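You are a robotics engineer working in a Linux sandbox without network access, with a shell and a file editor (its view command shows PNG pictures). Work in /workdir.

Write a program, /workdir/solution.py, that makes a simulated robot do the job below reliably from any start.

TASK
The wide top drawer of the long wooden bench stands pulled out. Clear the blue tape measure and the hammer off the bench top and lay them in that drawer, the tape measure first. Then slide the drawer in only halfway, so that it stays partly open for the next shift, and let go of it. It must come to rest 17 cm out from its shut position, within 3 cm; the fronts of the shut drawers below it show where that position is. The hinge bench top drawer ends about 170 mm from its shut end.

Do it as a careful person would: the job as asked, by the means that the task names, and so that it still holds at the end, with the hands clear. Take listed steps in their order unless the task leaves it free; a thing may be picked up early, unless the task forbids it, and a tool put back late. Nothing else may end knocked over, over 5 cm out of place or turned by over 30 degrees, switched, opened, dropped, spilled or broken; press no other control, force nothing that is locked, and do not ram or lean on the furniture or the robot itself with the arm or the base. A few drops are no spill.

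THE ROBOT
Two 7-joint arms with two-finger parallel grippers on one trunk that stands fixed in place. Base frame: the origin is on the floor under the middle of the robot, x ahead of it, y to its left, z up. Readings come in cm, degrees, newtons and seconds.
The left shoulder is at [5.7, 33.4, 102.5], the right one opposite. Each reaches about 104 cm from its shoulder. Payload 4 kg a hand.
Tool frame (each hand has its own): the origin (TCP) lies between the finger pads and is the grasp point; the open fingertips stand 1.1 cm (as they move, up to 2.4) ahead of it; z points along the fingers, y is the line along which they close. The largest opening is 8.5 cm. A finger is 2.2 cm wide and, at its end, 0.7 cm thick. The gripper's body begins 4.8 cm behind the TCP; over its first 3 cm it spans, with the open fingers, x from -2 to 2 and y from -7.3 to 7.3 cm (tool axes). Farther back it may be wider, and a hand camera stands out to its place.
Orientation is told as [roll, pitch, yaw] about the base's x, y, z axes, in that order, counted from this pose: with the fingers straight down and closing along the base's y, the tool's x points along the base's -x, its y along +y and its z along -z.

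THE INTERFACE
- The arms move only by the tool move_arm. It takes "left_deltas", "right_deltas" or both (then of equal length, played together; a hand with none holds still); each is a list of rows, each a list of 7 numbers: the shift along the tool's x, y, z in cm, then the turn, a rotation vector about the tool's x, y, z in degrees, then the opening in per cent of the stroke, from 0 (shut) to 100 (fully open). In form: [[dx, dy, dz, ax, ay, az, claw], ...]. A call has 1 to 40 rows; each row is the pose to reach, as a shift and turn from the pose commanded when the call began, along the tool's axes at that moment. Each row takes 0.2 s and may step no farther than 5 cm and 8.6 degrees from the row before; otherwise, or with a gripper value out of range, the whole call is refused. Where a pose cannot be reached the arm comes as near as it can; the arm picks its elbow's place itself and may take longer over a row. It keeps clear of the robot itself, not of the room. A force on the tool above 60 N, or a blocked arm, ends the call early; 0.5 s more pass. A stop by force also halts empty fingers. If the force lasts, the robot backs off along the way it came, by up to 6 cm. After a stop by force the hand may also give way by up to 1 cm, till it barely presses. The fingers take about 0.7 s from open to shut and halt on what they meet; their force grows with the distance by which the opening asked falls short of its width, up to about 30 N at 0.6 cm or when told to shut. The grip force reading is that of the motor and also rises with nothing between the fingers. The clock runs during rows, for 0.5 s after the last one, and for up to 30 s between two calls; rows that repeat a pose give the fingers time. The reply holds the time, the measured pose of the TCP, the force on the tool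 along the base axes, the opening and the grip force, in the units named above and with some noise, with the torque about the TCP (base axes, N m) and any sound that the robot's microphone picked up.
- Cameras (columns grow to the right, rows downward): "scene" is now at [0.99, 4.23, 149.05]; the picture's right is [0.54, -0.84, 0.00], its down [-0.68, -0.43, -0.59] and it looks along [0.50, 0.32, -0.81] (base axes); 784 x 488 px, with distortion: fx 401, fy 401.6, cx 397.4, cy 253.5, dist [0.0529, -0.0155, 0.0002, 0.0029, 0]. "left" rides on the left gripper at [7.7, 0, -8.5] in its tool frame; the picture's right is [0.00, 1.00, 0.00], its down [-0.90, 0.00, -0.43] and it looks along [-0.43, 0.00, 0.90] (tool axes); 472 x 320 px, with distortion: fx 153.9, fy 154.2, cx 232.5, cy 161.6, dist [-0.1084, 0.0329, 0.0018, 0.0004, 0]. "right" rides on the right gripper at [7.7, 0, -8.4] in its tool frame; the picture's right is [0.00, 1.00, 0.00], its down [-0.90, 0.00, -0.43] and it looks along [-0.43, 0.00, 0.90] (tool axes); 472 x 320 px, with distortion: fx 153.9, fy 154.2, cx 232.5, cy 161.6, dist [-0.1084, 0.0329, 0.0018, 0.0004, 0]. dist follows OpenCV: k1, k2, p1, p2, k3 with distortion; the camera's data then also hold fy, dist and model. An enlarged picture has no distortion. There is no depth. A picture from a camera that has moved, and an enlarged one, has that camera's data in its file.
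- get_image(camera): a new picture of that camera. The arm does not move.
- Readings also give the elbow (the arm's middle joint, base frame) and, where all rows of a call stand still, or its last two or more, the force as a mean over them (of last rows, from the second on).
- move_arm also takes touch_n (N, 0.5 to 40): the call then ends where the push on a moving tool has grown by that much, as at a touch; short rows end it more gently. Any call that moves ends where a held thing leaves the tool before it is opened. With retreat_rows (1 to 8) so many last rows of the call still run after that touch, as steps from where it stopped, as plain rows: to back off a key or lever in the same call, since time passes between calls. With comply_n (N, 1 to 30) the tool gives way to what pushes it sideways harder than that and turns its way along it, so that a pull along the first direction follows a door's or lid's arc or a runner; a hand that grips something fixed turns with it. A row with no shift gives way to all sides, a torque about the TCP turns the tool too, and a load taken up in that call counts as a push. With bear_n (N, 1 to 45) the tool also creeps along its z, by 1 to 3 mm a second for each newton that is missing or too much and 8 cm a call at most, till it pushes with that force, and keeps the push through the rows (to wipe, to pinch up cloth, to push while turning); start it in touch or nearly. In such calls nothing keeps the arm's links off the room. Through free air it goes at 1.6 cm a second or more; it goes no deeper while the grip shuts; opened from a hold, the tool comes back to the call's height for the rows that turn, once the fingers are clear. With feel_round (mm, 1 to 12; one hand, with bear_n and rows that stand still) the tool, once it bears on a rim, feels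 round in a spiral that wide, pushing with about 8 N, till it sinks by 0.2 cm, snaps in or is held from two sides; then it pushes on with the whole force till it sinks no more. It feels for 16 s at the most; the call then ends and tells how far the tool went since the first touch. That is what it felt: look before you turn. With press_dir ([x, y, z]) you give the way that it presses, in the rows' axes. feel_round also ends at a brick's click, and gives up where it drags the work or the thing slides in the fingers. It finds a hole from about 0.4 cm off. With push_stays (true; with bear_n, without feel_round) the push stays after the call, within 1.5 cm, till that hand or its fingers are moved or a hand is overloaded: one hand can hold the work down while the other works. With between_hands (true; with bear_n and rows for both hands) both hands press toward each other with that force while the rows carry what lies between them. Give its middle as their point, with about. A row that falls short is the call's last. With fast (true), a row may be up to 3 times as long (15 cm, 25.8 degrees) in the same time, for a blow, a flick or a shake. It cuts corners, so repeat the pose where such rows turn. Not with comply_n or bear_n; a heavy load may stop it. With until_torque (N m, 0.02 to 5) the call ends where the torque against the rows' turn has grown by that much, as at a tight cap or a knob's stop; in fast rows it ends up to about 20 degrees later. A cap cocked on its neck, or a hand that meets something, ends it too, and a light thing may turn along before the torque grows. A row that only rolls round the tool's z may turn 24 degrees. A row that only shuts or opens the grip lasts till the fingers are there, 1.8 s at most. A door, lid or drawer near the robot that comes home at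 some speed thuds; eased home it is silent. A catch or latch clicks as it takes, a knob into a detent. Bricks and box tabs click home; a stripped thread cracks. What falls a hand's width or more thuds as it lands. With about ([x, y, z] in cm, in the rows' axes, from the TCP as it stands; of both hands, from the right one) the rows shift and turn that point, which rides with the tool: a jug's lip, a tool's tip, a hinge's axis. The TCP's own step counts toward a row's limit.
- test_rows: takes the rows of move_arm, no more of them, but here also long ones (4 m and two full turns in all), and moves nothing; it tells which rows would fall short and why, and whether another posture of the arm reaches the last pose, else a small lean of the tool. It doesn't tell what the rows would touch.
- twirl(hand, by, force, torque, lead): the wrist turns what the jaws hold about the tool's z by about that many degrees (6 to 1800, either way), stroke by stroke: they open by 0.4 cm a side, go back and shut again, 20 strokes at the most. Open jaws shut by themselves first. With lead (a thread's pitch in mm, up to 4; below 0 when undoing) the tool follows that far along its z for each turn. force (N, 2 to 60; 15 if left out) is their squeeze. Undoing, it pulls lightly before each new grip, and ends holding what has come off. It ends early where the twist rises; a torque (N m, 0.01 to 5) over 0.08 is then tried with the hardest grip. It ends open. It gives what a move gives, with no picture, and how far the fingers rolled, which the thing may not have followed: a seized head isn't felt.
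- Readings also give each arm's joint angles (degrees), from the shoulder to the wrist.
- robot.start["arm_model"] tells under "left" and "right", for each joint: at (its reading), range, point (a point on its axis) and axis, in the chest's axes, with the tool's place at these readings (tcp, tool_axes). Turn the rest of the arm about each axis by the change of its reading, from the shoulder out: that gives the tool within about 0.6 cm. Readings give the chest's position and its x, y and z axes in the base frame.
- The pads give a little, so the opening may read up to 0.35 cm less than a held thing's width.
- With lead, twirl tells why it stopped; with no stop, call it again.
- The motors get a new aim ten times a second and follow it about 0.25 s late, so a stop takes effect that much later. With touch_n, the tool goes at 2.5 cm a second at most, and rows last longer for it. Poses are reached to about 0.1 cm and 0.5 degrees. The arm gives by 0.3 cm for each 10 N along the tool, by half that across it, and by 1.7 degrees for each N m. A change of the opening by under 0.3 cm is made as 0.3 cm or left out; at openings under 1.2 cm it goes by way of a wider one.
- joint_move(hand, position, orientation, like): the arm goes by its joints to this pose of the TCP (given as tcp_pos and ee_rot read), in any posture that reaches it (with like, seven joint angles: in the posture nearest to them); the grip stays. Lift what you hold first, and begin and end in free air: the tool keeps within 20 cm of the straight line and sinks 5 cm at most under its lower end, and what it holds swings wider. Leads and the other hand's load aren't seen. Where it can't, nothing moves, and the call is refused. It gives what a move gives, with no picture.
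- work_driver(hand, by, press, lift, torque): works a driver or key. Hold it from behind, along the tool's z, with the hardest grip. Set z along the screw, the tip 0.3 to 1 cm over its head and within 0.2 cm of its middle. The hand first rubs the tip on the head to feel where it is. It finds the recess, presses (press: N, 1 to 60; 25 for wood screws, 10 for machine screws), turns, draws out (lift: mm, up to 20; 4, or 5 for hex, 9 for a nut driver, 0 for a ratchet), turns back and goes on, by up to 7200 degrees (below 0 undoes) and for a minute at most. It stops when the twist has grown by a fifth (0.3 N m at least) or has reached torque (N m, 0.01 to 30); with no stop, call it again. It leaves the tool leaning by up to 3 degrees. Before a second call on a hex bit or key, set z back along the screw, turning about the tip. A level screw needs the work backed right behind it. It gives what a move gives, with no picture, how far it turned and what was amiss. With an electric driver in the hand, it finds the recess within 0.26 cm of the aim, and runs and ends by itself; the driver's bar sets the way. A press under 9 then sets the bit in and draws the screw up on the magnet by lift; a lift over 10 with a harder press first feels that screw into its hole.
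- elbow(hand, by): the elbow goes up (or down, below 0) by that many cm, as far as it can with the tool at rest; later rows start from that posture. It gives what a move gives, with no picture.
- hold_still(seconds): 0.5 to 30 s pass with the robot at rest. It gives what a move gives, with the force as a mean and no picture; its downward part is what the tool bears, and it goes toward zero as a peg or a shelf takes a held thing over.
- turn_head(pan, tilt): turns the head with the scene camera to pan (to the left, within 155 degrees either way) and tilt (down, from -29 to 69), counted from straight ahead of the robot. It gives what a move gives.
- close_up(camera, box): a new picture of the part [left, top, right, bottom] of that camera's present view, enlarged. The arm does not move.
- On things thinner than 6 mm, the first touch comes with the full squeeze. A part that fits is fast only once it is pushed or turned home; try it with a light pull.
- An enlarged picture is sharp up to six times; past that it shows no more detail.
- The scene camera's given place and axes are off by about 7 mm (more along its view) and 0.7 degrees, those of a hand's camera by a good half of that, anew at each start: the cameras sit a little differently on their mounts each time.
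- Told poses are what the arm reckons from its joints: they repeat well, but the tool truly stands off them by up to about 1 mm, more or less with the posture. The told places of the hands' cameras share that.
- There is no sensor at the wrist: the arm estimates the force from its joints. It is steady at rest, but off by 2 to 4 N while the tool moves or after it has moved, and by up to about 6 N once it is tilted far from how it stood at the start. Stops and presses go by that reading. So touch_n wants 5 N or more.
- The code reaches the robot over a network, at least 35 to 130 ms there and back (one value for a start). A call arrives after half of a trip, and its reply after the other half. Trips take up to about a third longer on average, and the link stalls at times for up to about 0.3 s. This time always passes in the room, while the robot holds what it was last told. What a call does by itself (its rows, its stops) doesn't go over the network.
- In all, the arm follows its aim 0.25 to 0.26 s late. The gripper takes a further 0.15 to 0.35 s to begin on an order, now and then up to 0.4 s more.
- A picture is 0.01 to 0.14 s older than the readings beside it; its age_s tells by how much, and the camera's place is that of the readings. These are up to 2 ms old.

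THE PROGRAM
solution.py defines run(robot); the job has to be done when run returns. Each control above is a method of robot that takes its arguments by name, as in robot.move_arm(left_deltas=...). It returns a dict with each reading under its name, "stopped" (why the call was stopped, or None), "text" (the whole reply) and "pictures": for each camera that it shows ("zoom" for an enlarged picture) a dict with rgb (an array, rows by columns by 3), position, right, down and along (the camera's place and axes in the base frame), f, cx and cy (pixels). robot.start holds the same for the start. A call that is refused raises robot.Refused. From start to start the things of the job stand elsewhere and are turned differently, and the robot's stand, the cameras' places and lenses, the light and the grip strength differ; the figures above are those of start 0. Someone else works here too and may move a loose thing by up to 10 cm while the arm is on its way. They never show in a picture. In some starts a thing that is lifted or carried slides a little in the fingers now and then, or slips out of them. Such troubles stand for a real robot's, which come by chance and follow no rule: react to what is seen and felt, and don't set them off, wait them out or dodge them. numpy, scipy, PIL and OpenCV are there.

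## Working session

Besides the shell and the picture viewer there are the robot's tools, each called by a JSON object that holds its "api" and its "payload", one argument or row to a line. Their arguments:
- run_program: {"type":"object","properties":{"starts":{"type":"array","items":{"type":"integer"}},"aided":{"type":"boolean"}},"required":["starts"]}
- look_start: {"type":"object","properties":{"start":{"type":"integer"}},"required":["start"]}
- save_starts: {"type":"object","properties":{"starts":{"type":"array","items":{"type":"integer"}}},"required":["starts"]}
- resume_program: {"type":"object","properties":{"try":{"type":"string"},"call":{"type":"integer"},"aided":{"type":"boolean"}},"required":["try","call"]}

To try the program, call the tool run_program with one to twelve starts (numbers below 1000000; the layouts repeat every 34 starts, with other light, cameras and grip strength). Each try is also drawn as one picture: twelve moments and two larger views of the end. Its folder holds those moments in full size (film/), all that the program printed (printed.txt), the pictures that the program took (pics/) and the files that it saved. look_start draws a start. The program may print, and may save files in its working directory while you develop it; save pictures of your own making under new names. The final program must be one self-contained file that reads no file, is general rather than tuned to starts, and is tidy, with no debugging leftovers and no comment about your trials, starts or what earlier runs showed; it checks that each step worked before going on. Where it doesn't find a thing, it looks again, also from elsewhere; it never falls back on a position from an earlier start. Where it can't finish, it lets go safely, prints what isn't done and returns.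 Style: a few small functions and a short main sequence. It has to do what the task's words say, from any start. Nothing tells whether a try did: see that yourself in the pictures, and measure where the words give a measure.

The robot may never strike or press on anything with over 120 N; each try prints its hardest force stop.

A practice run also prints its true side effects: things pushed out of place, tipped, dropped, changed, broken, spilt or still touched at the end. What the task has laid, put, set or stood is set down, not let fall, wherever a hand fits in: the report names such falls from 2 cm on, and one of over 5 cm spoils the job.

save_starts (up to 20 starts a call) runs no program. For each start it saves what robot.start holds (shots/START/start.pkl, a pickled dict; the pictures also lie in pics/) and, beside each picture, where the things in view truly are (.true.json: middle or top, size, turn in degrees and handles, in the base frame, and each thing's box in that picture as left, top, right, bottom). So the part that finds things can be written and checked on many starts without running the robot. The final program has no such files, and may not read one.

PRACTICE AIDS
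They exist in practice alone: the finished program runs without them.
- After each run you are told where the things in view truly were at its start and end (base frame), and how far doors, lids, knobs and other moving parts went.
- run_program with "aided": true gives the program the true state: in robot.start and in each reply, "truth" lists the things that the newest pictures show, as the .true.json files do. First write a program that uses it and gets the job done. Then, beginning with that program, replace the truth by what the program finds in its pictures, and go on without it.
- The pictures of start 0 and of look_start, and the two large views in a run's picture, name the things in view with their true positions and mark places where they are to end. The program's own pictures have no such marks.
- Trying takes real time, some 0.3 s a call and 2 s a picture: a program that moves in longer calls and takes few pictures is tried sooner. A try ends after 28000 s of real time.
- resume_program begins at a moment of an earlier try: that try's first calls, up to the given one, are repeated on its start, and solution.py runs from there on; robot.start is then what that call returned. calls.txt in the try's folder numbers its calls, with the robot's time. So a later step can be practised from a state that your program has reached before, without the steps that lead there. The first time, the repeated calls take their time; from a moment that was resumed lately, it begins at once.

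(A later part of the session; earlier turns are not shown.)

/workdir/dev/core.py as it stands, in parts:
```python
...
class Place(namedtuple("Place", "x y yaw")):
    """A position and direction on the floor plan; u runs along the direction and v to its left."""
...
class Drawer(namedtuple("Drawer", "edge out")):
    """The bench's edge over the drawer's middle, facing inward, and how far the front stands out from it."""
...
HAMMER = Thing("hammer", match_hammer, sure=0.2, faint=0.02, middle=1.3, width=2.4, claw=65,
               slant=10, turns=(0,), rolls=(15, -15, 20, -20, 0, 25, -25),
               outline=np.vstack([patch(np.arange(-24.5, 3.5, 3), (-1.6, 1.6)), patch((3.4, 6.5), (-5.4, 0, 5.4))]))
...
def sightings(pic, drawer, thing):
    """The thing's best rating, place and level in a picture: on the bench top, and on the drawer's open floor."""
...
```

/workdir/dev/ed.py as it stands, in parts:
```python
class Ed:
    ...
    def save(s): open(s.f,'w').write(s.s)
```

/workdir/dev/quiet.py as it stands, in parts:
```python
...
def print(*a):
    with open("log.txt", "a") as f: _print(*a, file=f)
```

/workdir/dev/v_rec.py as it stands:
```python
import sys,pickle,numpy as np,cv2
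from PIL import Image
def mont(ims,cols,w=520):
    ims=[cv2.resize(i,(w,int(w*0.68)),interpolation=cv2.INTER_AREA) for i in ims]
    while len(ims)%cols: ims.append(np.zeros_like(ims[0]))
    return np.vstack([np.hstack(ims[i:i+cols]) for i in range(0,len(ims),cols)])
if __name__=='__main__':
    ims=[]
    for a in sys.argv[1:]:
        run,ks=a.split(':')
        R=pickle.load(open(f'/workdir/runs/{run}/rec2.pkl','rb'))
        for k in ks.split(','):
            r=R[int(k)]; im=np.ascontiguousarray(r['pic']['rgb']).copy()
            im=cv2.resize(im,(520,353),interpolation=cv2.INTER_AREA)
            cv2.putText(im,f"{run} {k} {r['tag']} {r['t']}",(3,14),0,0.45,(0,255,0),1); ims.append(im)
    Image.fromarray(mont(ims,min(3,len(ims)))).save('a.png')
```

View /workdir/runs/038_start2049/film.png

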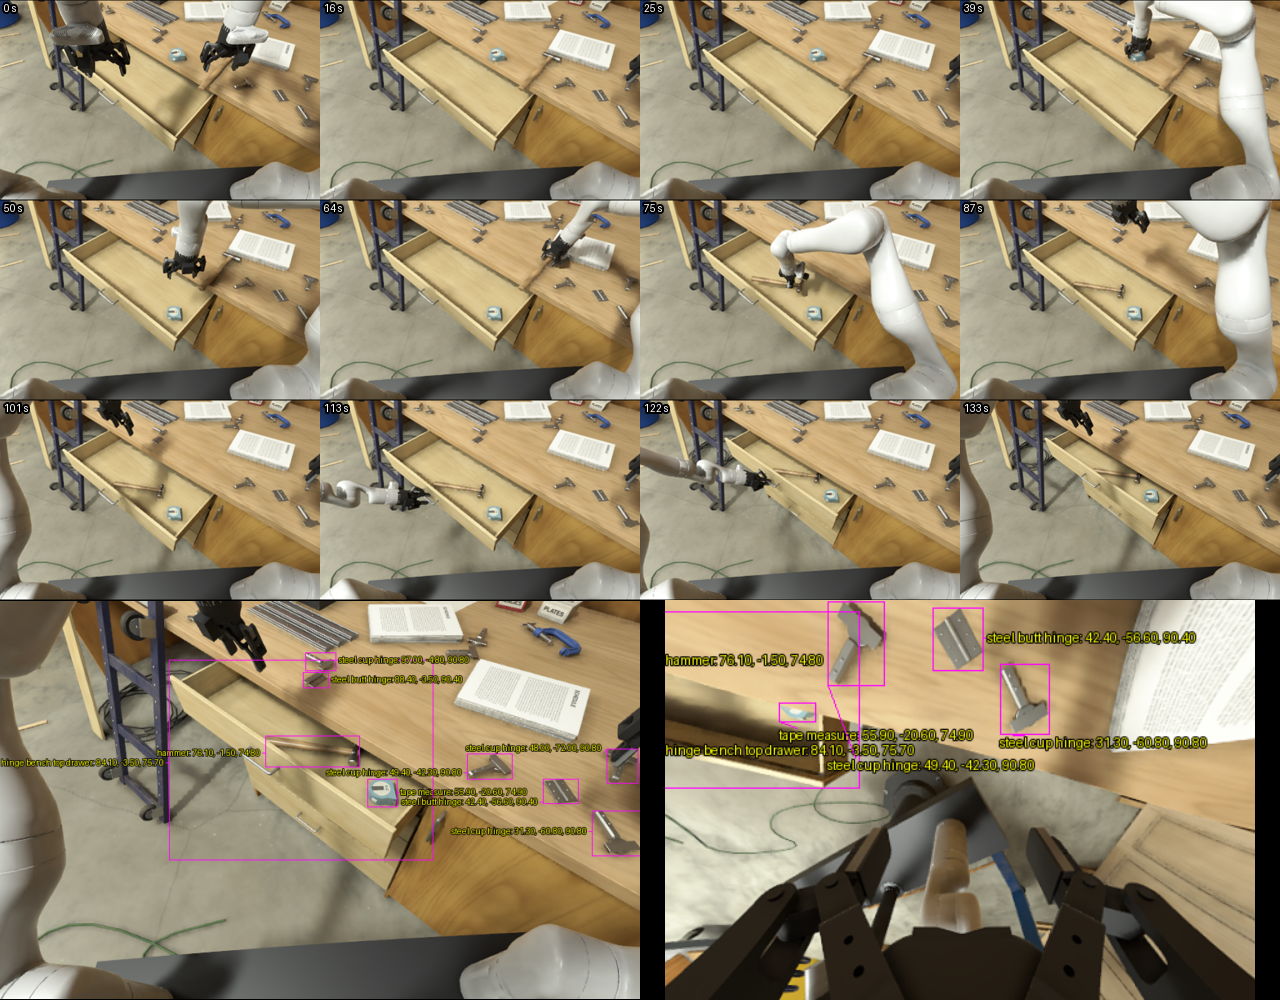

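{"api": "run_program", "payload": {
  "starts": [2051,2055,2057,2060,2062,2064,2065,2066,2067,2068,2069,2070]
}}

```text
start 2051: the program ran to its end; ended at 150 s after 57 calls; force stops 0; side effects: none; picture: runs/039_start2051/film.png
truly, at the start (base frame, cm): tape measure middle [59.8, 51.6, 91.7], turned -120.0 degrees; hinge bench top drawer inside top [52.5, 67.0, 73.2], turned -90.0 degrees; hammer middle [74.2, 39.6, 91.6], turned 93.0 degrees; hinge bench top drawer middle [46.3, 67.0, 75.7], slid to 33.0 (shut 0.0, open 42.9); steel cup hinge middle [64.9, 15.0, 90.8], turned 153.0 degrees; steel butt hinge middle [70.0, 0.0, 90.4], turned 47.0 degrees; steel cup hinge middle [65.1, -10.9, 90.8], turned 46.0 degrees
truly, at the end (base frame, cm): tape measure middle [56.9, 39.7, 74.9], turned -121.0 degrees; hammer middle [59.0, 63.0, 74.8], turned 107.0 degrees; hinge bench top drawer middle [62.1, 67.0, 75.7], slid to 17.18 (shut 0.0, open 42.9); steel butt hinge middle [65.0, 70.0, 90.4], turned 177.0 degrees; steel cup hinge middle [72.0, 75.1, 90.8], turned 91.0 degrees
truly, parts that move: hinge bench top drawer slides from 0 (shut) to 429 (open) mm: 330 at the start, 171.8 to 330 on the way, 171.8 at the end; hinge bench third drawer slides from 0 (shut) to 429 (open) mm: 0 at the start, 0 to 0 on the way, 0 at the end; first drawer slide inner rail slides from 0 (shut) to 280 (open) mm: 0 at the start, 0 to 0 on the way, 0 at the end
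The tape measure slipped from the hand; looking where it came to lie.

start 2055: the program ran to its end; ended at 131 s after 52 calls; force stops 0; side effects: none; picture: runs/039_start2055/film.png
truly, at the start (base frame, cm): tape measure middle [69.8, 51.6, 91.7], turned -120.0 degrees; hinge bench top drawer inside top [62.5, 67.0, 73.2], turned -90.0 degrees; hammer middle [81.4, 38.2, 91.6], turned -90.0 degrees; hinge bench top drawer middle [56.3, 67.0, 75.7], slid to 33.0 (shut 0.0, open 42.9)
truly, at the end (base frame, cm): tape measure middle [63.5, 34.6, 74.9], turned -120.0 degrees; hinge bench top drawer inside top [78.4, 67.0, 73.2], turned -90.0 degrees; hammer middle [66.8, 75.4, 74.8], turned -74.0 degrees; hinge bench top drawer middle [72.2, 67.0, 75.7], slid to 17.16 (shut 0.0, open 42.9); steel butt hinge middle [75.0, 70.0, 90.4], turned 177.0 degrees; steel cup hinge middle [82.0, 75.1, 90.8], turned 91.0 degrees
truly, parts that move: hinge bench top drawer slides from 0 (shut) to 429 (open) mm: 330 at the start, 171.6 to 330 on the way, 171.6 at the end; hinge bench third drawer slides from 0 (shut) to 429 (open) mm: 0 at the start, 0 to 0 on the way, 0 at the end

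start 2057: the program ran to its end; ended at 131 s after 47 calls; force stops 0; side effects: none; picture: runs/039_start2057/film.png
truly, at the start (base frame, cm): tape measure middle [59.8, 51.6, 91.7], turned -120.0 degrees; hinge bench top drawer inside top [52.5, 67.0, 73.2], turned -90.0 degrees; hammer middle [65.2, 30.3, 91.5], turned -14.0 degrees; hinge bench top drawer middle [46.3, 67.0, 75.7], slid to 33.0 (shut 0.0, open 42.9); steel cup hinge middle [64.9, 15.0, 90.8], turned 153.0 degrees; steel cup hinge middle [65.1, -10.9, 90.8], turned 46.0 degrees; steel butt hinge middle [70.0, 0.0, 90.4], turned 47.0 degrees
truly, at the end (base frame, cm): tape measure middle [57.0, 39.2, 74.9], turned -119.0 degrees; hammer middle [57.6, 76.2, 74.8], turned -75.0 degrees; hinge bench top drawer middle [62.4, 67.0, 75.7], slid to 16.89 (shut 0.0, open 42.9); steel butt hinge middle [65.0, 70.0, 90.4], turned 177.0 degrees; steel cup hinge middle [72.0, 75.1, 90.8], turned 91.0 degrees
truly, parts that move: hinge bench top drawer slides from 0 (shut) to 429 (open) mm: 330 at the start, 168.9 to 330 on the way, 168.9 at the end; hinge bench third drawer slides from 0 (shut) to 429 (open) mm: 0 at the start, 0 to 0 on the way, 0 at the end

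start 2060: the program ran to its end; ended at 130 s after 47 calls; force stops 0; side effects: none; picture: runs/039_start2060/film.png
truly, at the start (base frame, cm): tape measure middle [54.8, 56.6, 91.7], turned -120.0 degrees; hinge bench top drawer inside top [47.5, 72.0, 73.2], turned -90.0 degrees; hammer middle [67.8, 40.7, 91.6], turned -90.0 degrees; hinge bench top drawer middle [41.3, 72.0, 75.7], slid to 33.0 (shut 0.0, open 42.9); steel cup hinge middle [60.1, -5.9, 90.8], turned 46.0 degrees; steel cup hinge middle [59.9, 20.0, 90.8], turned 153.0 degrees; steel butt hinge middle [65.0, 5.0, 90.4], turned 47.0 degrees; steel butt hinge middle [60.0, 75.0, 90.4], turned 177.0 degrees
truly, at the end (base frame, cm): tape measure middle [51.9, 48.6, 74.9], turned -119.0 degrees; hammer middle [52.7, 85.0, 74.8], turned -75.0 degrees; hinge bench top drawer middle [57.3, 72.0, 75.7], slid to 17.01 (shut 0.0, open 42.9); steel butt hinge middle [60.0, 75.0, 90.4], turned 177.0 degrees; steel cup hinge middle [67.0, 80.1, 90.8], turned 91.0 degrees
truly, parts that move: hinge bench top drawer slides from 0 (shut) to 429 (open) mm: 330 at the start, 170.1 to 330 on the way, 170.1 at the end; hinge bench third drawer slides from 0 (shut) to 429 (open) mm: 0 at the start, 0 to 0 on the way, 0 at the end; first drawer slide inner rail slides from 0 (shut) to 280 (open) mm: 0 at the start, 0 to 0 on the way, 0 at the end

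start 2062: the program ran to its end; ended at 148 s after 57 calls; force stops 0; side effects: none; picture: runs/039_start2062/film.png
truly, at the start (base frame, cm): tape measure middle [64.8, 46.6, 91.7], turned -120.0 degrees; hinge bench top drawer inside top [57.5, 62.0, 73.2], turned -90.0 degrees; hammer middle [70.7, 29.3, 91.5], turned -12.0 degrees; hinge bench top drawer middle [51.3, 62.0, 75.7], slid to 33.0 (shut 0.0, open 42.9); steel cup hinge middle [69.9, 10.0, 90.8], turned 153.0 degrees
truly, at the end (base frame, cm): tape measure middle [58.3, 33.4, 74.9], turned -121.0 degrees; hammer middle [62.2, 70.8, 74.8], turned -75.0 degrees; hinge bench top drawer middle [67.1, 62.0, 75.7], slid to 17.21 (shut 0.0, open 42.9); steel butt hinge middle [70.0, 65.0, 90.4], turned 177.0 degrees; steel cup hinge middle [77.0, 70.1, 90.8], turned 91.0 degrees
truly, parts that move: hinge bench top drawer slides from 0 (shut) to 429 (open) mm: 330 at the start, 172.1 to 330.1 on the way, 172.1 at the end; hinge bench third drawer slides from 0 (shut) to 429 (open) mm: 0 at the start, 0 to 0 on the way, 0 at the end
The tape measure slipped from the hand; looking where it came to lie.

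start 2064: the program ran to its end; ended at 188 s after 75 calls; force stops 0; side effects: none; picture: runs/039_start2064/film.png
truly, at the start (base frame, cm): tape measure middle [64.8, 46.6, 91.7], turned -120.0 degrees; hinge bench top drawer inside top [57.5, 62.0, 73.2], turned -90.0 degrees; hammer middle [78.0, 33.2, 91.6], turned -84.0 degrees; hinge bench top drawer middle [51.3, 62.0, 75.7], slid to 33.0 (shut 0.0, open 42.9); steel cup hinge middle [69.9, 10.0, 90.8], turned 153.0 degrees; steel cup hinge middle [70.1, -15.9, 90.8], turned 46.0 degrees; steel butt hinge middle [75.0, -5.0, 90.4], turned 47.0 degrees
truly, at the end (base frame, cm): tape measure middle [58.4, 34.3, 74.9], turned -120.0 degrees; hammer middle [61.9, 70.8, 74.8], turned -75.0 degrees; hinge bench top drawer middle [67.1, 62.0, 75.7], slid to 17.23 (shut 0.0, open 42.9); steel butt hinge middle [70.0, 65.0, 90.4], turned 177.0 degrees; steel cup hinge middle [77.0, 70.1, 90.8], turned 91.0 degrees
truly, parts that move: hinge bench top drawer slides from 0 (shut) to 429 (open) mm: 330 at the start, 172.3 to 330 on the way, 172.3 at the end; hinge bench third drawer slides from 0 (shut) to 429 (open) mm: 0 at the start, 0 to 0 on the way, 0 at the end; first drawer slide inner rail slides from 0 (shut) to 280 (open) mm: 0 at the start, 0 to 0 on the way, 0 at the end
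The hammer slipped from the hand; looking where it came to lie.

start 2065: the program ran to its end; ended at 143 s after 52 calls; force stops 0; side effects: none; picture: runs/039_start2065/film.png
truly, at the start (base frame, cm): tape measure middle [59.8, 51.6, 91.7], turned -120.0 degrees; hinge bench top drawer inside top [52.5, 67.0, 73.2], turned -90.0 degrees; hammer middle [73.0, 41.1, 91.6], turned -93.0 degrees; hinge bench top drawer middle [46.3, 67.0, 75.7], slid to 33.0 (shut 0.0, open 42.9); steel cup hinge middle [65.1, -10.9, 90.8], turned 46.0 degrees; steel cup hinge middle [64.9, 15.0, 90.8], turned 153.0 degrees; steel butt hinge middle [70.0, 0.0, 90.4], turned 47.0 degrees; steel butt hinge middle [65.0, 70.0, 90.4], turned 177.0 degrees
truly, at the end (base frame, cm): tape measure middle [56.5, 39.0, 74.9], turned -120.0 degrees; hammer middle [57.2, 76.0, 74.8], turned -76.0 degrees; hinge bench top drawer middle [62.2, 67.0, 75.7], slid to 17.08 (shut 0.0, open 42.9); steel butt hinge middle [65.0, 70.0, 90.4], turned 177.0 degrees; steel cup hinge middle [72.0, 75.1, 90.8], turned 91.0 degrees
truly, parts that move: hinge bench top drawer slides from 0 (shut) to 429 (open) mm: 330 at the start, 170.8 to 330 on the way, 170.8 at the end; hinge bench third drawer slides from 0 (shut) to 429 (open) mm: 0 at the start, 0 to 0 on the way, 0 at the end; first drawer slide inner rail slides from 0 (shut) to 280 (open) mm: 0 at the start, 0 to 0 on the way, 0 at the end; second drawer slide inner rail slides from 0 (shut) to 280 (open) mm: 0 at the start, 0 to 0 on the way, 0 at the end; third drawer slide inner rail slides from 0 (shut) to 280 (open) mm: 0 at the start, 0 to 0 on the way, 0 at the end

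start 2066: the program ran to its end; ended at 151 s after 58 calls; force stops 0; side effects: none; picture: runs/039_start2066/film.png
truly, at the start (base frame, cm): tape measure middle [69.8, 51.6, 91.7], turned -120.0 degrees; hinge bench top drawer inside top [62.5, 67.0, 73.2], turned -90.0 degrees; hammer middle [75.5, 27.9, 91.5], turned 24.0 degrees; hinge bench top drawer middle [56.3, 67.0, 75.7], slid to 33.0 (shut 0.0, open 42.9); steel cup hinge middle [75.1, -10.9, 90.8], turned 46.0 degrees; steel butt hinge middle [75.0, 70.0, 90.4], turned 177.0 degrees; steel cup hinge middle [74.9, 15.0, 90.8], turned 153.0 degrees
truly, at the end (base frame, cm): tape measure middle [63.5, 35.0, 74.9], turned -119.0 degrees; hammer middle [66.1, 58.6, 74.8], turned 105.0 degrees; hinge bench top drawer middle [72.4, 67.0, 75.7], slid to 16.97 (shut 0.0, open 42.9); steel butt hinge middle [75.0, 70.0, 90.4], turned 177.0 degrees; steel cup hinge middle [82.0, 75.1, 90.8], turned 91.0 degrees
truly, parts that move: hinge bench top drawer slides from 0 (shut) to 429 (open) mm: 330 at the start, 169.7 to 330 on the way, 169.7 at the end; hinge bench third drawer slides from 0 (shut) to 429 (open) mm: 0 at the start, 0 to 0 on the way, 0 at the end

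start 2067: the program ran to its end; ended at 131 s after 47 calls; force stops 0; side effects: none; picture: runs/039_start2067/film.png
truly, at the start (base frame, cm): tape measure middle [59.8, 51.6, 91.7], turned -120.0 degrees; hinge bench top drawer inside top [52.5, 67.0, 73.2], turned -90.0 degrees; hammer middle [64.8, 32.8, 91.5], turned 8.0 degrees; hinge bench top drawer middle [46.3, 67.0, 75.7], slid to 33.0 (shut 0.0, open 42.9); steel cup hinge middle [64.9, 15.0, 90.8], turned 153.0 degrees; steel cup hinge middle [65.1, -10.9, 90.8], turned 46.0 degrees; steel butt hinge middle [70.0, 0.0, 90.4], turned 47.0 degrees
truly, at the end (base frame, cm): tape measure middle [57.2, 39.2, 74.9], turned -121.0 degrees; hammer middle [55.6, 71.1, 74.8], turned -60.0 degrees; hinge bench top drawer middle [62.4, 67.0, 75.7], slid to 16.89 (shut 0.0, open 42.9); steel butt hinge middle [65.0, 70.0, 90.4], turned 177.0 degrees; steel cup hinge middle [72.0, 75.1, 90.8], turned 91.0 degrees
truly, parts that move: hinge bench top drawer slides from 0 (shut) to 429 (open) mm: 330 at the start, 168.9 to 330 on the way, 168.9 at the end; hinge bench third drawer slides from 0 (shut) to 429 (open) mm: 0 at the start, 0 to 0 on the way, 0 at the end

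start 2068: the program ran to its end; ended at 126 s after 46 calls; force stops 0; side effects: none; picture: runs/039_start2068/film.png
truly, at the start (base frame, cm): tape measure middle [59.8, 51.6, 91.7], turned -120.0 degrees; hinge bench top drawer inside top [52.5, 67.0, 73.2], turned -90.0 degrees; hammer middle [77.0, 38.0, 91.6], turned -165.0 degrees; hinge bench top drawer middle [46.3, 67.0, 75.7], slid to 33.0 (shut 0.0, open 42.9); steel cup hinge middle [64.9, 15.0, 90.8], turned 153.0 degrees; steel cup hinge middle [65.1, -10.9, 90.8], turned 46.0 degrees; steel butt hinge middle [70.0, 0.0, 90.4], turned 47.0 degrees
truly, at the end (base frame, cm): tape measure middle [56.6, 39.4, 74.9], turned -119.0 degrees; hammer middle [58.7, 63.9, 74.8], turned -104.0 degrees; hinge bench top drawer middle [62.0, 67.0, 75.7], slid to 17.27 (shut 0.0, open 42.9); steel butt hinge middle [65.0, 70.0, 90.4], turned 177.0 degrees; steel cup hinge middle [72.0, 75.1, 90.8], turned 91.0 degrees
truly, parts that move: hinge bench top drawer slides from 0 (shut) to 429 (open) mm: 330 at the start, 172.7 to 330 on the way, 172.7 at the end; hinge bench third drawer slides from 0 (shut) to 429 (open) mm: 0 at the start, 0 to 0 on the way, 0 at the end

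start 2069: the program ran to its end; ended at 144 s after 54 calls; force stops 0; side effects: none; picture: runs/039_start2069/film.png
truly, at the start (base frame, cm): tape measure middle [64.8, 46.6, 91.7], turned -120.0 degrees; hinge bench top drawer inside top [57.5, 62.0, 73.2], turned -90.0 degrees; hammer middle [82.0, 33.0, 91.6], turned -165.0 degrees; hinge bench top drawer middle [51.3, 62.0, 75.7], slid to 33.0 (shut 0.0, open 42.9); steel cup hinge middle [69.9, 10.0, 90.8], turned 153.0 degrees; steel cup hinge middle [70.1, -15.9, 90.8], turned 46.0 degrees; steel butt hinge middle [75.0, -5.0, 90.4], turned 47.0 degrees
truly, at the end (base frame, cm): tape measure middle [58.7, 34.2, 74.9], turned -119.0 degrees; hammer middle [64.7, 57.1, 74.8], turned 106.0 degrees; hinge bench top drawer middle [67.4, 62.0, 75.7], slid to 16.92 (shut 0.0, open 42.9); steel butt hinge middle [70.0, 65.0, 90.4], turned 177.0 degrees; steel cup hinge middle [77.0, 70.1, 90.8], turned 91.0 degrees
truly, parts that move: hinge bench top drawer slides from 0 (shut) to 429 (open) mm: 330 at the start, 169.2 to 330 on the way, 169.2 at the end; hinge bench third drawer slides from 0 (shut) to 429 (open) mm: 0 at the start, 0 to 0 on the way, 0 at the end

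start 2070: the program ran to its end; ended at 142 s after 54 calls; force stops 0; side effects: none; picture: runs/039_start2070/film.png
truly, at the start (base frame, cm): tape measure middle [64.8, 46.6, 91.7], turned -120.0 degrees; hinge bench top drawer inside top [57.5, 62.0, 73.2], turned -90.0 degrees; hammer middle [82.0, 33.0, 91.6], turned -165.0 degrees; hinge bench top drawer middle [51.3, 62.0, 75.7], slid to 33.0 (shut 0.0, open 42.9); steel cup hinge middle [69.9, 10.0, 90.8], turned 153.0 degrees; steel cup hinge middle [70.1, -15.9, 90.8], turned 46.0 degrees; steel butt hinge middle [75.0, -5.0, 90.4], turned 47.0 degrees
truly, at the end (base frame, cm): tape measure middle [58.6, 35.8, 74.9], turned -119.0 degrees; hammer middle [60.6, 80.9, 74.8], turned -104.0 degrees; hinge bench top drawer middle [67.2, 62.0, 75.7], slid to 17.13 (shut 0.0, open 42.9); steel butt hinge middle [70.0, 65.0, 90.4], turned 177.0 degrees; steel cup hinge middle [77.0, 70.1, 90.8], turned 91.0 degrees
truly, parts that move: hinge bench top drawer slides from 0 (shut) to 429 (open) mm: 330 at the start, 171.3 to 330 on the way, 171.3 at the end; hinge bench third drawer slides from 0 (shut) to 429 (open) mm: 0 at the start, 0 to 0 on the way, 0 at the end
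```

```bash
cd /workdir/runs; for d in 038_start2044 038_start2049 039_start2051 039_start2062 039_start2064 039_start2055; do echo $d; awk '{k=$4; if(k=="move_arm")k="m"; if(k=="close_up")k="C"; if(k=="get_image")k="G"; if(k=="hold_still")k="h"; if(k=="joint_move")k="J"; printf "%s%.0f ",k,$2}' $d/calls.txt; echo; done; ls 038_start2044/film; cmp ../solution.py ../dev/core.py && echo same; python - <<'E'
from PIL import Image
ims=[Image.open(f'/workdir/runs/{d}/film.png').crop((0,0,1280,600)) for d in ('038_start2044','039_start2062','039_start2064')]
o=Image.new('RGB',(1280,1800))
for i,m in enumerate(ims): o.paste(m,(0,600*i))
o.save('/workdir/dev/a.png')
E
```

```text
038_start2044
J8 J16 m18 G18 m21 C22 m28 C28 m30 m34 C34 m40 C40 m43 m45 m52 h53 m55 h56 m58 m60 m64 C64 m67 C67 m72 C72 m74 m77 m79 m82 h83 h84 m86 m88 m90 m91 C92 m96 C96 m98 m101 m103 m112 h113 m116 h117 m118 m121 m123 m126 C126 m129 G129 m134 m136 m141 m143 m150 m152 m154 m156 m160 G160 
038_start2049
J8 J16 m21 G21 m25 m29 C29 m34 C34 m37 m38 m45 h46 h47 m49 m50 m53 C53 m54 C54 m59 C59 m62 m64 m66 m75 m76 h77 m78 h79 m81 m83 m85 m87 C87 m92 m96 C96 m101 G101 m106 m108 m113 m115 m122 m124 m126 m129 m132 G133 
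039_start2051
J9 J16 m20 G20 m23 C23 m29 C29 m32 m34 m40 h41 h42 m45 m46 m50 C50 m52 C52 m56 C56 m60 C61 m67 C68 m70 m71 m73 m77 C77 m84 C84 m86 m89 m91 m100 m101 h102 m104 h106 m108 m110 m112 m114 C115 m118 G118 m123 m125 m130 m132 m139 m141 m143 m146 m150 G150 
039_start2062
J9 J16 m19 G19 m22 C22 m28 C28 m31 m33 m39 h40 h41 m43 m44 m49 C49 m50 C50 m55 C56 m58 m60 m63 m69 m71 m72 m74 m77 C77 m83 C83 m86 m88 m90 m99 m101 h102 m104 h105 m107 m109 m111 m114 C114 m118 G118 m123 m125 m130 m132 m138 m140 m142 m144 m148 G148 
039_start2064
J9 J16 m20 G20 m22 C22 m28 C28 m30 m34 C34 m40 C40 m43 m45 m52 h53 m56 h57 m58 m60 m65 C65 m67 C67 m73 C73 m76 m78 m80 m82 h83 h84 m86 m88 m90 m93 C93 m99 C99 m101 m104 m106 m114 m116 h117 m120 h121 m123 m125 m126 m130 C130 m134 C134 m138 C138 m142 C142 m147 C148 m151 C151 m157 G157 m162 m164 m169 m171 m178 m180 m182 m184 m188 G188 
039_start2055
J9 J16 m19 G19 m22 C22 m26 C26 m27 m30 C30 m34 C34 m37 m39 m47 h48 m50 h51 m53 m55 m58 C58 m60 C60 m66 C66 m69 m72 m74 m82 m84 h85 m88 h89 m91 m93 m95 m98 C98 m102 G102 m107 m109 m113 m115 m122 m124 m125 m127 m131 G131 
00_0s.png
01_16s.png
02_28s.png
03_40s.png
04_58s.png
05_72s.png
06_90s.png
07_103s.png
08_119s.png
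09_134s.png
10_152s.png
11_160s.png
same
```

View /workdir/dev/a.png

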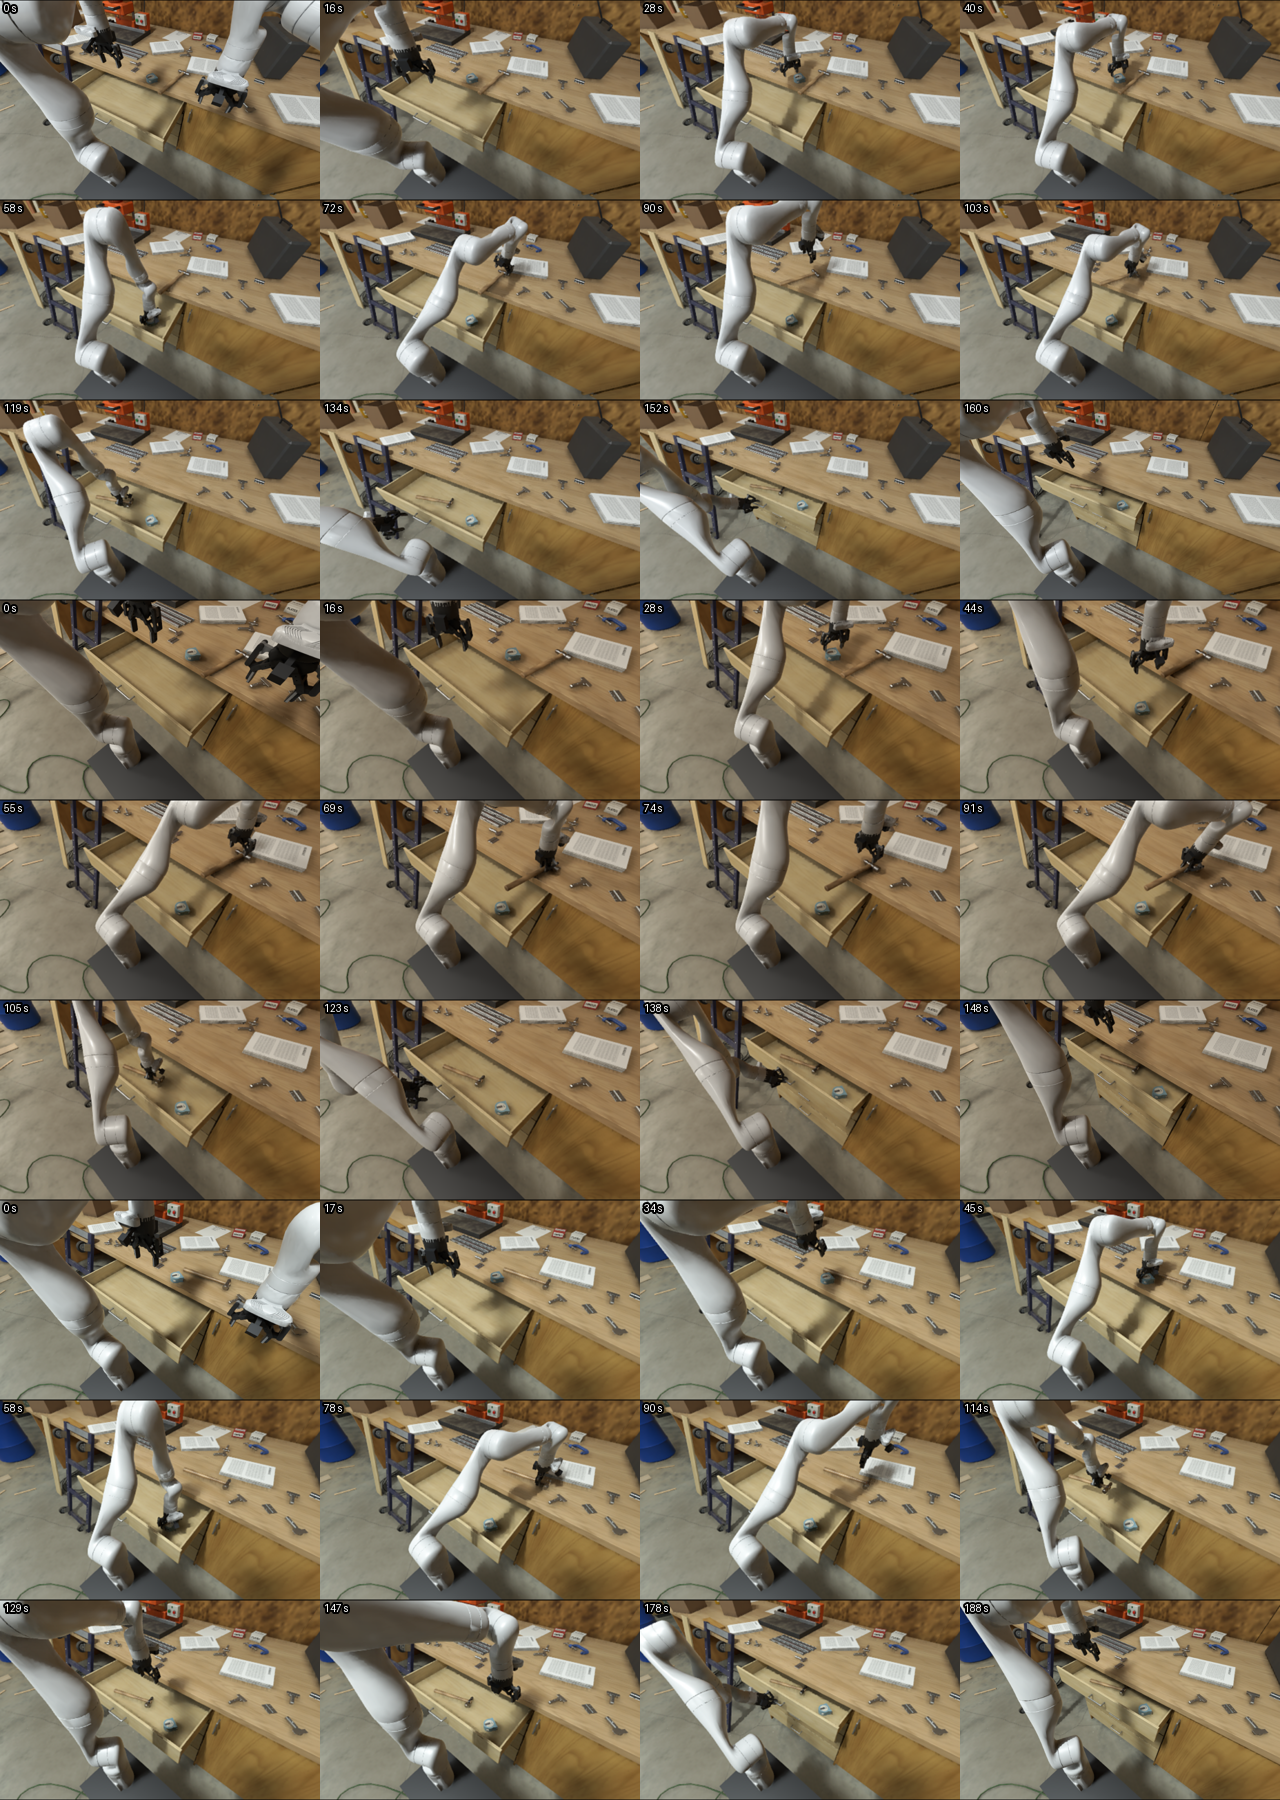

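```bash
cd /workdir/dev; ls ../runs/039_start2064/pics | grep png | tr '\n' ' '; cat ../runs/039_start2064/pics/$(ls ../runs/039_start2064/pics | grep zoom.json | tail -1); cat > t_run.py <<'E'
import sys,json,glob,numpy as np
from PIL import Image
from core import *
from v_rec import mont
def load(f):
    j=json.load(open(f[:-3]+'json')); p={k:(np.array(v) if isinstance(v,list) else v) for k,v in j.items()}
    p['rgb']=np.array(Image.open(f).convert('RGB')); return p
if __name__=='__main__':
    fs=sorted(glob.glob('/workdir/runs/039_start2064/pics/*zoom.png'))[-6:]
    Image.fromarray(mont([load(f)['rgb'] for f in fs],3)).save('a.png')
E
python t_run.py
```

```text
000_left.png 000_right.png 000_scene.png 006_left.png 009_zoom.png 012_zoom.png 016_zoom.png 019_zoom.png 033_zoom.png 035_zoom.png 038_zoom.png 052_zoom.png 055_zoom.png 072_zoom.png 074_zoom.png 077_zoom.png 079_zoom.png 082_zoom.png 084_zoom.png 087_left.png 100_left.png {"position": [57.51, 12.28, 126.05], "right": [0.0115, -0.9999, -0.0026], "down": [-0.9974, -0.0113, -0.0723], "along": [0.0723, 0.0034, -0.9974], "f": 194.5, "cx": 231.4, "cy": 210.2, "age_s": 0.088}
```

View /workdir/dev/a.png

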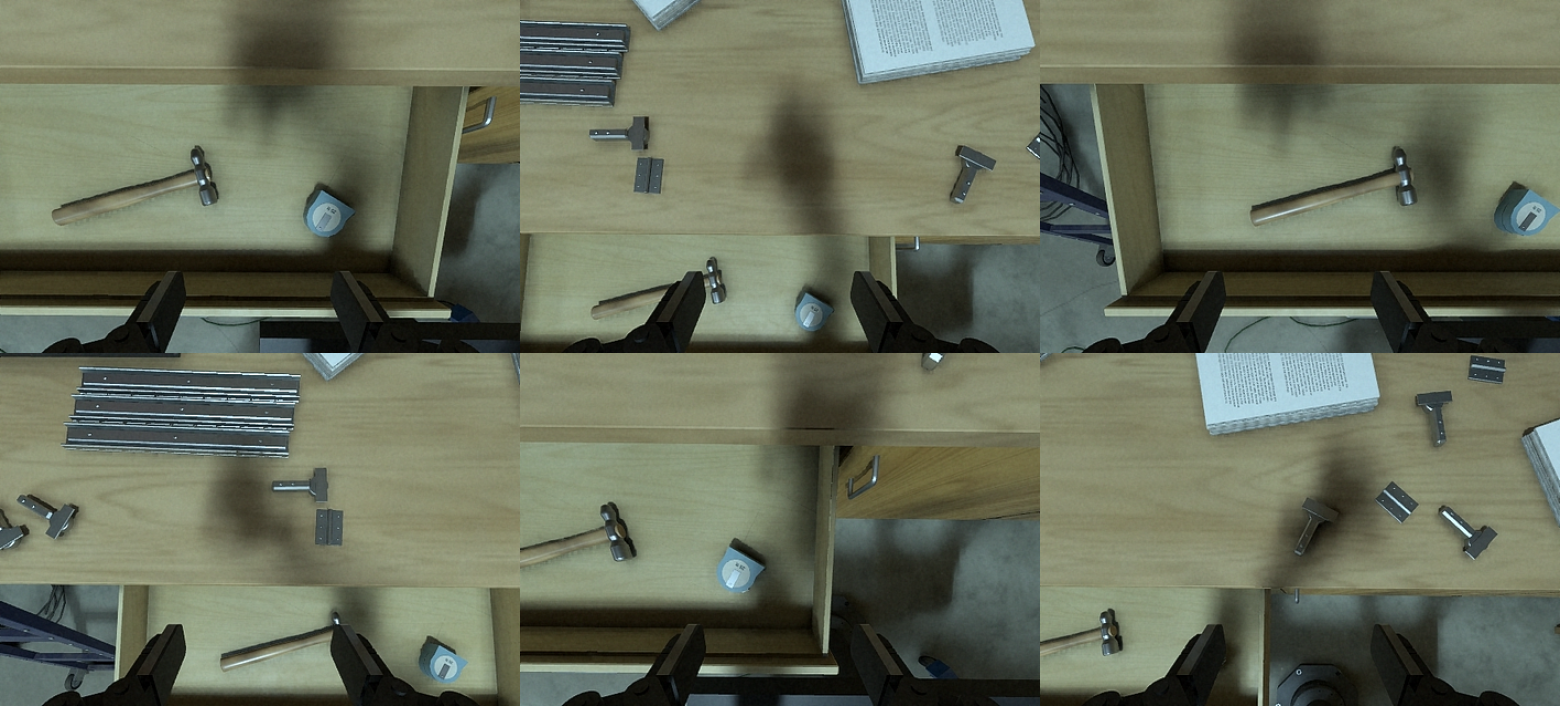

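```bash
cd /workdir/dev; cat data.py ev.py t_false.py; cat > t_cast.py <<'E'
from t_run import *
import core
fs=sorted(glob.glob('/workdir/runs/039_start2064/pics/*zoom.png'))
dr=Drawer(Place(59.8,62,0),31.5)
for f in fs[-9:]:
    p=load(f);p['on_hand']=True
    out=[]
    for g in ((1,1,1),(1.1,1,0.9)):
        q=dict(p,rgb=p['rgb']*np.array(g))
        out+=[f"{r:.2f}@{pl.x:.0f},{pl.y:.0f},{pl.yaw:.0f}" for r,pl,l in sightings(q,dr,HAMMER)]+['|']
    L=np.log(p['rgb']+10.);print(f[-12:],*out,np.median((L[...,0]-L[...,2])[:200]).round(2))
E
python t_cast.py
```

```text
import core, numpy as np, pickle, glob, re, os
from core import *
from vis import recs2, tr
def true_place(r, name, off=9.0):
    t = tr(r, name)
    if not t: return None, None
    p = Place(*t["centre"][:2], t["yaw"])
    if name == "hammer": p = p.moved(off, 0)
    return p, (BENCH_Z if t["centre"][2] > 85 else FLOOR_Z)
ALL = list(recs2())
def recal():
    """old runs (number < 29) had only a sideways correction"""
    out=pickle.load(open('cal.pkl','rb')); best={}
    for o,r in zip(out,[r for r in ALL if int(r['run'][:3])<29]):
        pic=r['pic']
        side=(r['run'], 'start9' in r['run'] and r['tag']=='measure_drawer')
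        best[side]=max(best.get(side,(0.45,(0,0,0))),(o[1],tuple(o[0])))
        al,dn,rt=(np.array(pic[k]) for k in('along','down','right')); a=np.arcsin(0.43)
        R=np.array([-np.sin(a)*al-np.cos(a)*dn,rt,np.cos(a)*al-np.sin(a)*dn]).T
        pic['position']=pic['position']+R@(np.array(best[side][1])*[1,0,1])
recal()
def true_drawer(r):
    from vis import frame
    H,a,l=frame(r['start']%34)
    return Drawer(Place(*(H+35*a)[:2],bearing(a)),31.5)
from data import *
import sys
from multiprocessing import Pool
from vis import project
def in_view(r,p,l):
    uv=project(r['pic'],p.at(4,0,l+1.5)); h,w=r['pic']['rgb'].shape[:2]
    return 0.04*w<uv[0]<0.96*w and 0.04*h<uv[1]<0.8*h
def close_one(a):
    i,name,fn,turns=a; r=ALL[i]; match=FN[fn]; p,l=true_place(r,name)
    rng=np.random.default_rng(i); c=p.moved(*rng.uniform(-1,1,2),rng.normal()*1.5)
    s,q=match(r['pic'],Search(c,3,3,0.15,turns),l)
    return i,s,*p.local(q.at(0,0)),wrap(q.yaw-p.yaw)
def areas(drawer,pic):
    u,v=drawer.edge.local(pic['position'])
    hidden=-u*(BENCH_Z-FLOOR_Z)/(pic['position'][2]-BENCH_Z)
    return [(BENCH_Z,drawer.edge.moved(22,v),22,50),(FLOOR_Z,drawer.edge.moved((hidden+5.5-drawer.out)/2,0),(hidden+drawer.out-5.5)/2,INSIDE-3)]
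def far_one(a):
    i,name,fn=a; r=ALL[i]; match=FN[fn]; p,l=true_place(r,name)
    pic=r['pic']; out=[]
    for level,*area in areas(true_drawer(r),pic):
        s,q=match(pic,Search(*area,0.35,range(0,360,4)),level)
        s2,q=match(pic,Search(q,1,1,0.12,np.arange(-6,7,1.5)),level)
        good=p is not None and l==level and p.gap(q)<2.5
        out.append((level,s,s2,good,q,(*p.local(q.at(0,0)),wrap(q.yaw-p.yaw)) if good else None, p is not None and l==level and in_view(r,p,l)))
    return i,out
FN={}
def centred(r,name):
    p,l=true_place(r,name); pic=r['pic']
    z=(np.array(pic['along'])*0.9-np.array(pic['down'])*0.43); tcp=pic['position']+z*8.45+(np.array(pic['along'])*0.43+np.array(pic['down'])*0.9)*7.7
    return np.hypot(*p.local(tcp+z*(l+1.3-tcp[2])/z[2]))<3
def close(name,fn,show=8,turns=[0]):
    FN['f']=fn
    idx=[i for i,r in enumerate(ALL) if r['tag'].startswith('pick') and r['thing']==name and tr(r,name) and centred(r,name)]
    with Pool(2) as P: R=np.array(P.map(close_one,[(i,name,'f',turns) for i in idx]))
    for tag in sorted({ALL[i]['tag'] for i in idx}):
        m=np.array([ALL[int(i)]['tag']==tag for i in R[:,0]]); E=R[m]
        print(tag,len(E),'score min/p10/med',np.round(np.percentile(E[:,1],[0,10,50]),2),'mean',np.round(E[:,2:].mean(0),2),'sd',np.round(E[:,2:].std(0),2),'max',np.round(abs(E[:,2:]).max(0),2))
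    bad=np.maximum(np.maximum(abs(R[:,2]),abs(R[:,3])),abs(R[:,4])/6)
    for k in list(np.argsort(-bad)[:show])+list(np.argsort(R[:,1])[:show//2]):
        r=ALL[int(R[k,0])]; print('  ',r['run'],r['k'],r['tag'],np.round(R[k,1:],2))
def far(name,fn,show=6,every=1,fine=False):
    FN['f']=fn
    idx=[i for i,r in enumerate(ALL) if r['tag']=='seek'];seen=set();keep=[]
    for i in idx:
        r=ALL[i];p,l=true_place(r,name);key=(r['start'],None if p is None else tuple(np.round(p)),tuple(np.round(r['pic']['position'])))
        if key not in seen: seen.add(key);keep.append(i)
    with Pool(2) as P: R=P.map(far_one,[(i,name,'f') for i in keep[::every]])
    for col in (0,1):
        T=[];F=[];M=[]
        for i,out in R:
            r=ALL[i]
            for level,s,s2,good,q,e,should in out:
                d=(round(float((s,s2)[col]),2),r['run'],r['k'],level,np.round(q).tolist())
                if good: T.append((*d,np.round(e,1).tolist()))
                else: F.append(d)
                if should and not good: M.append(d)
        E=np.array([t[-1] for t in T]); print(('coarse','fine')[col],'true',len(T),'p0/5/50',np.percentile([t[0] for t in T],[0,5,50]).round(2),'err mean',E.mean(0).round(2),'sd',E.std(0).round(2),'max',abs(E).max(0))
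        for t in sorted(T)[:show]: print('   T',t)
        for t in sorted(F)[::-1][:show]: print('   F',t)
    for t in M[:show]: print('   MISS',t)
    for t in sorted(T,key=lambda t:-abs(t[-1][2]))[:3]: print('   YAW',t)
if __name__=='__main__':
    close('hammer',match_hammer,show=4); close('tape measure',match_tape,show=4)
    far('tape measure',match_tape,show=4); far('hammer',match_hammer,show=4)
from ev import *
def fr(i):
    r=ALL[i]; e=true_drawer(r).edge; out=[]
    s,f=match_front([r['pic']],Search(e.moved(-24,0),18,18,0.25,np.arange(-5,5.1,1))); out.append(s)
    for m in ((-24,35,0),(-24,-35,0),(15,0,0),(-24,0,20),(-24,0,90)):
        s,f=match_front([r['pic']],Search(e.moved(*m),18,18,0.25,np.arange(-5,5.1,1))); out.append(s)
    return out
def cl(a):
    i,name=a; r=ALL[i]; p,l=true_place(r,name); rng=np.random.default_rng(i); out=[]
    th=HAMMER if name=='hammer' else TAPE
    for k in range(12):
        d=rng.uniform(3.5,10)*unit(rng.uniform(0,360)); c=p.moved(*d[:2],rng.normal()*6)
        s,q=th.match(r['pic'],Search(c,3,3,0.12,[0]),l); out.append((s,q.gap(c),q.gap(p)))
    return out
with Pool(2) as P:
    idx=[i for i,r in enumerate(ALL) if r['tag']=='measure_drawer']
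    R=np.array(P.map(fr,idx[::2])); print('front true min',np.sort(R[:,0])[:5].round(2),'false max',R[:,1:].max(0).round(2))
    for name in ('hammer','tape measure'):
        idx=[(i,name) for i,r in enumerate(ALL) if r['tag']=='pick4.5' and r['thing']==name and tr(r,name) and centred(r,name)]
        R=np.vstack(P.map(cl,idx)); m=R[:,1]<2.5
        print(name,len(R),m.sum(),np.sort(R[m,0])[::-1][:12].round(3))
038_zoom.png 0.18@79,24,276 0.00@33,22,362 | 0.26@79,24,274 0.00@41,40,-4 | 0.15
052_zoom.png 0.25@79,24,278 0.03@37,29,59 | 0.35@79,25,276 0.04@37,39,272 | 0.18
055_zoom.png 0.14@79,25,276 0.00@33,22,362 | 0.19@79,24,273 0.00@41,39,353 | 0.15
072_zoom.png 0.00@61,49,170 0.18@48,62,286 | 0.00@61,50,172 0.42@48,62,286 | 0.16
074_zoom.png 0.02@71,16,258 0.03@37,29,62 | 0.04@66,7,55 0.05@36,41,269 | 0.18
077_zoom.png 0.00@60,98,124 0.17@48,62,286 | 0.01@60,97,121 0.41@48,63,284 | 0.16
079_zoom.png 0.01@72,61,90 0.00@47,43,226 | 0.04@72,69,4 0.03@47,42,231 | 0.18
082_zoom.png 0.00@60,17,202 0.17@48,62,285 | 0.01@61,18,343 0.35@48,62,285 | 0.17
084_zoom.png 0.05@72,2,312 0.10@48,62,284 | 0.09@87,-6,287 0.31@48,62,282 | 0.19
```

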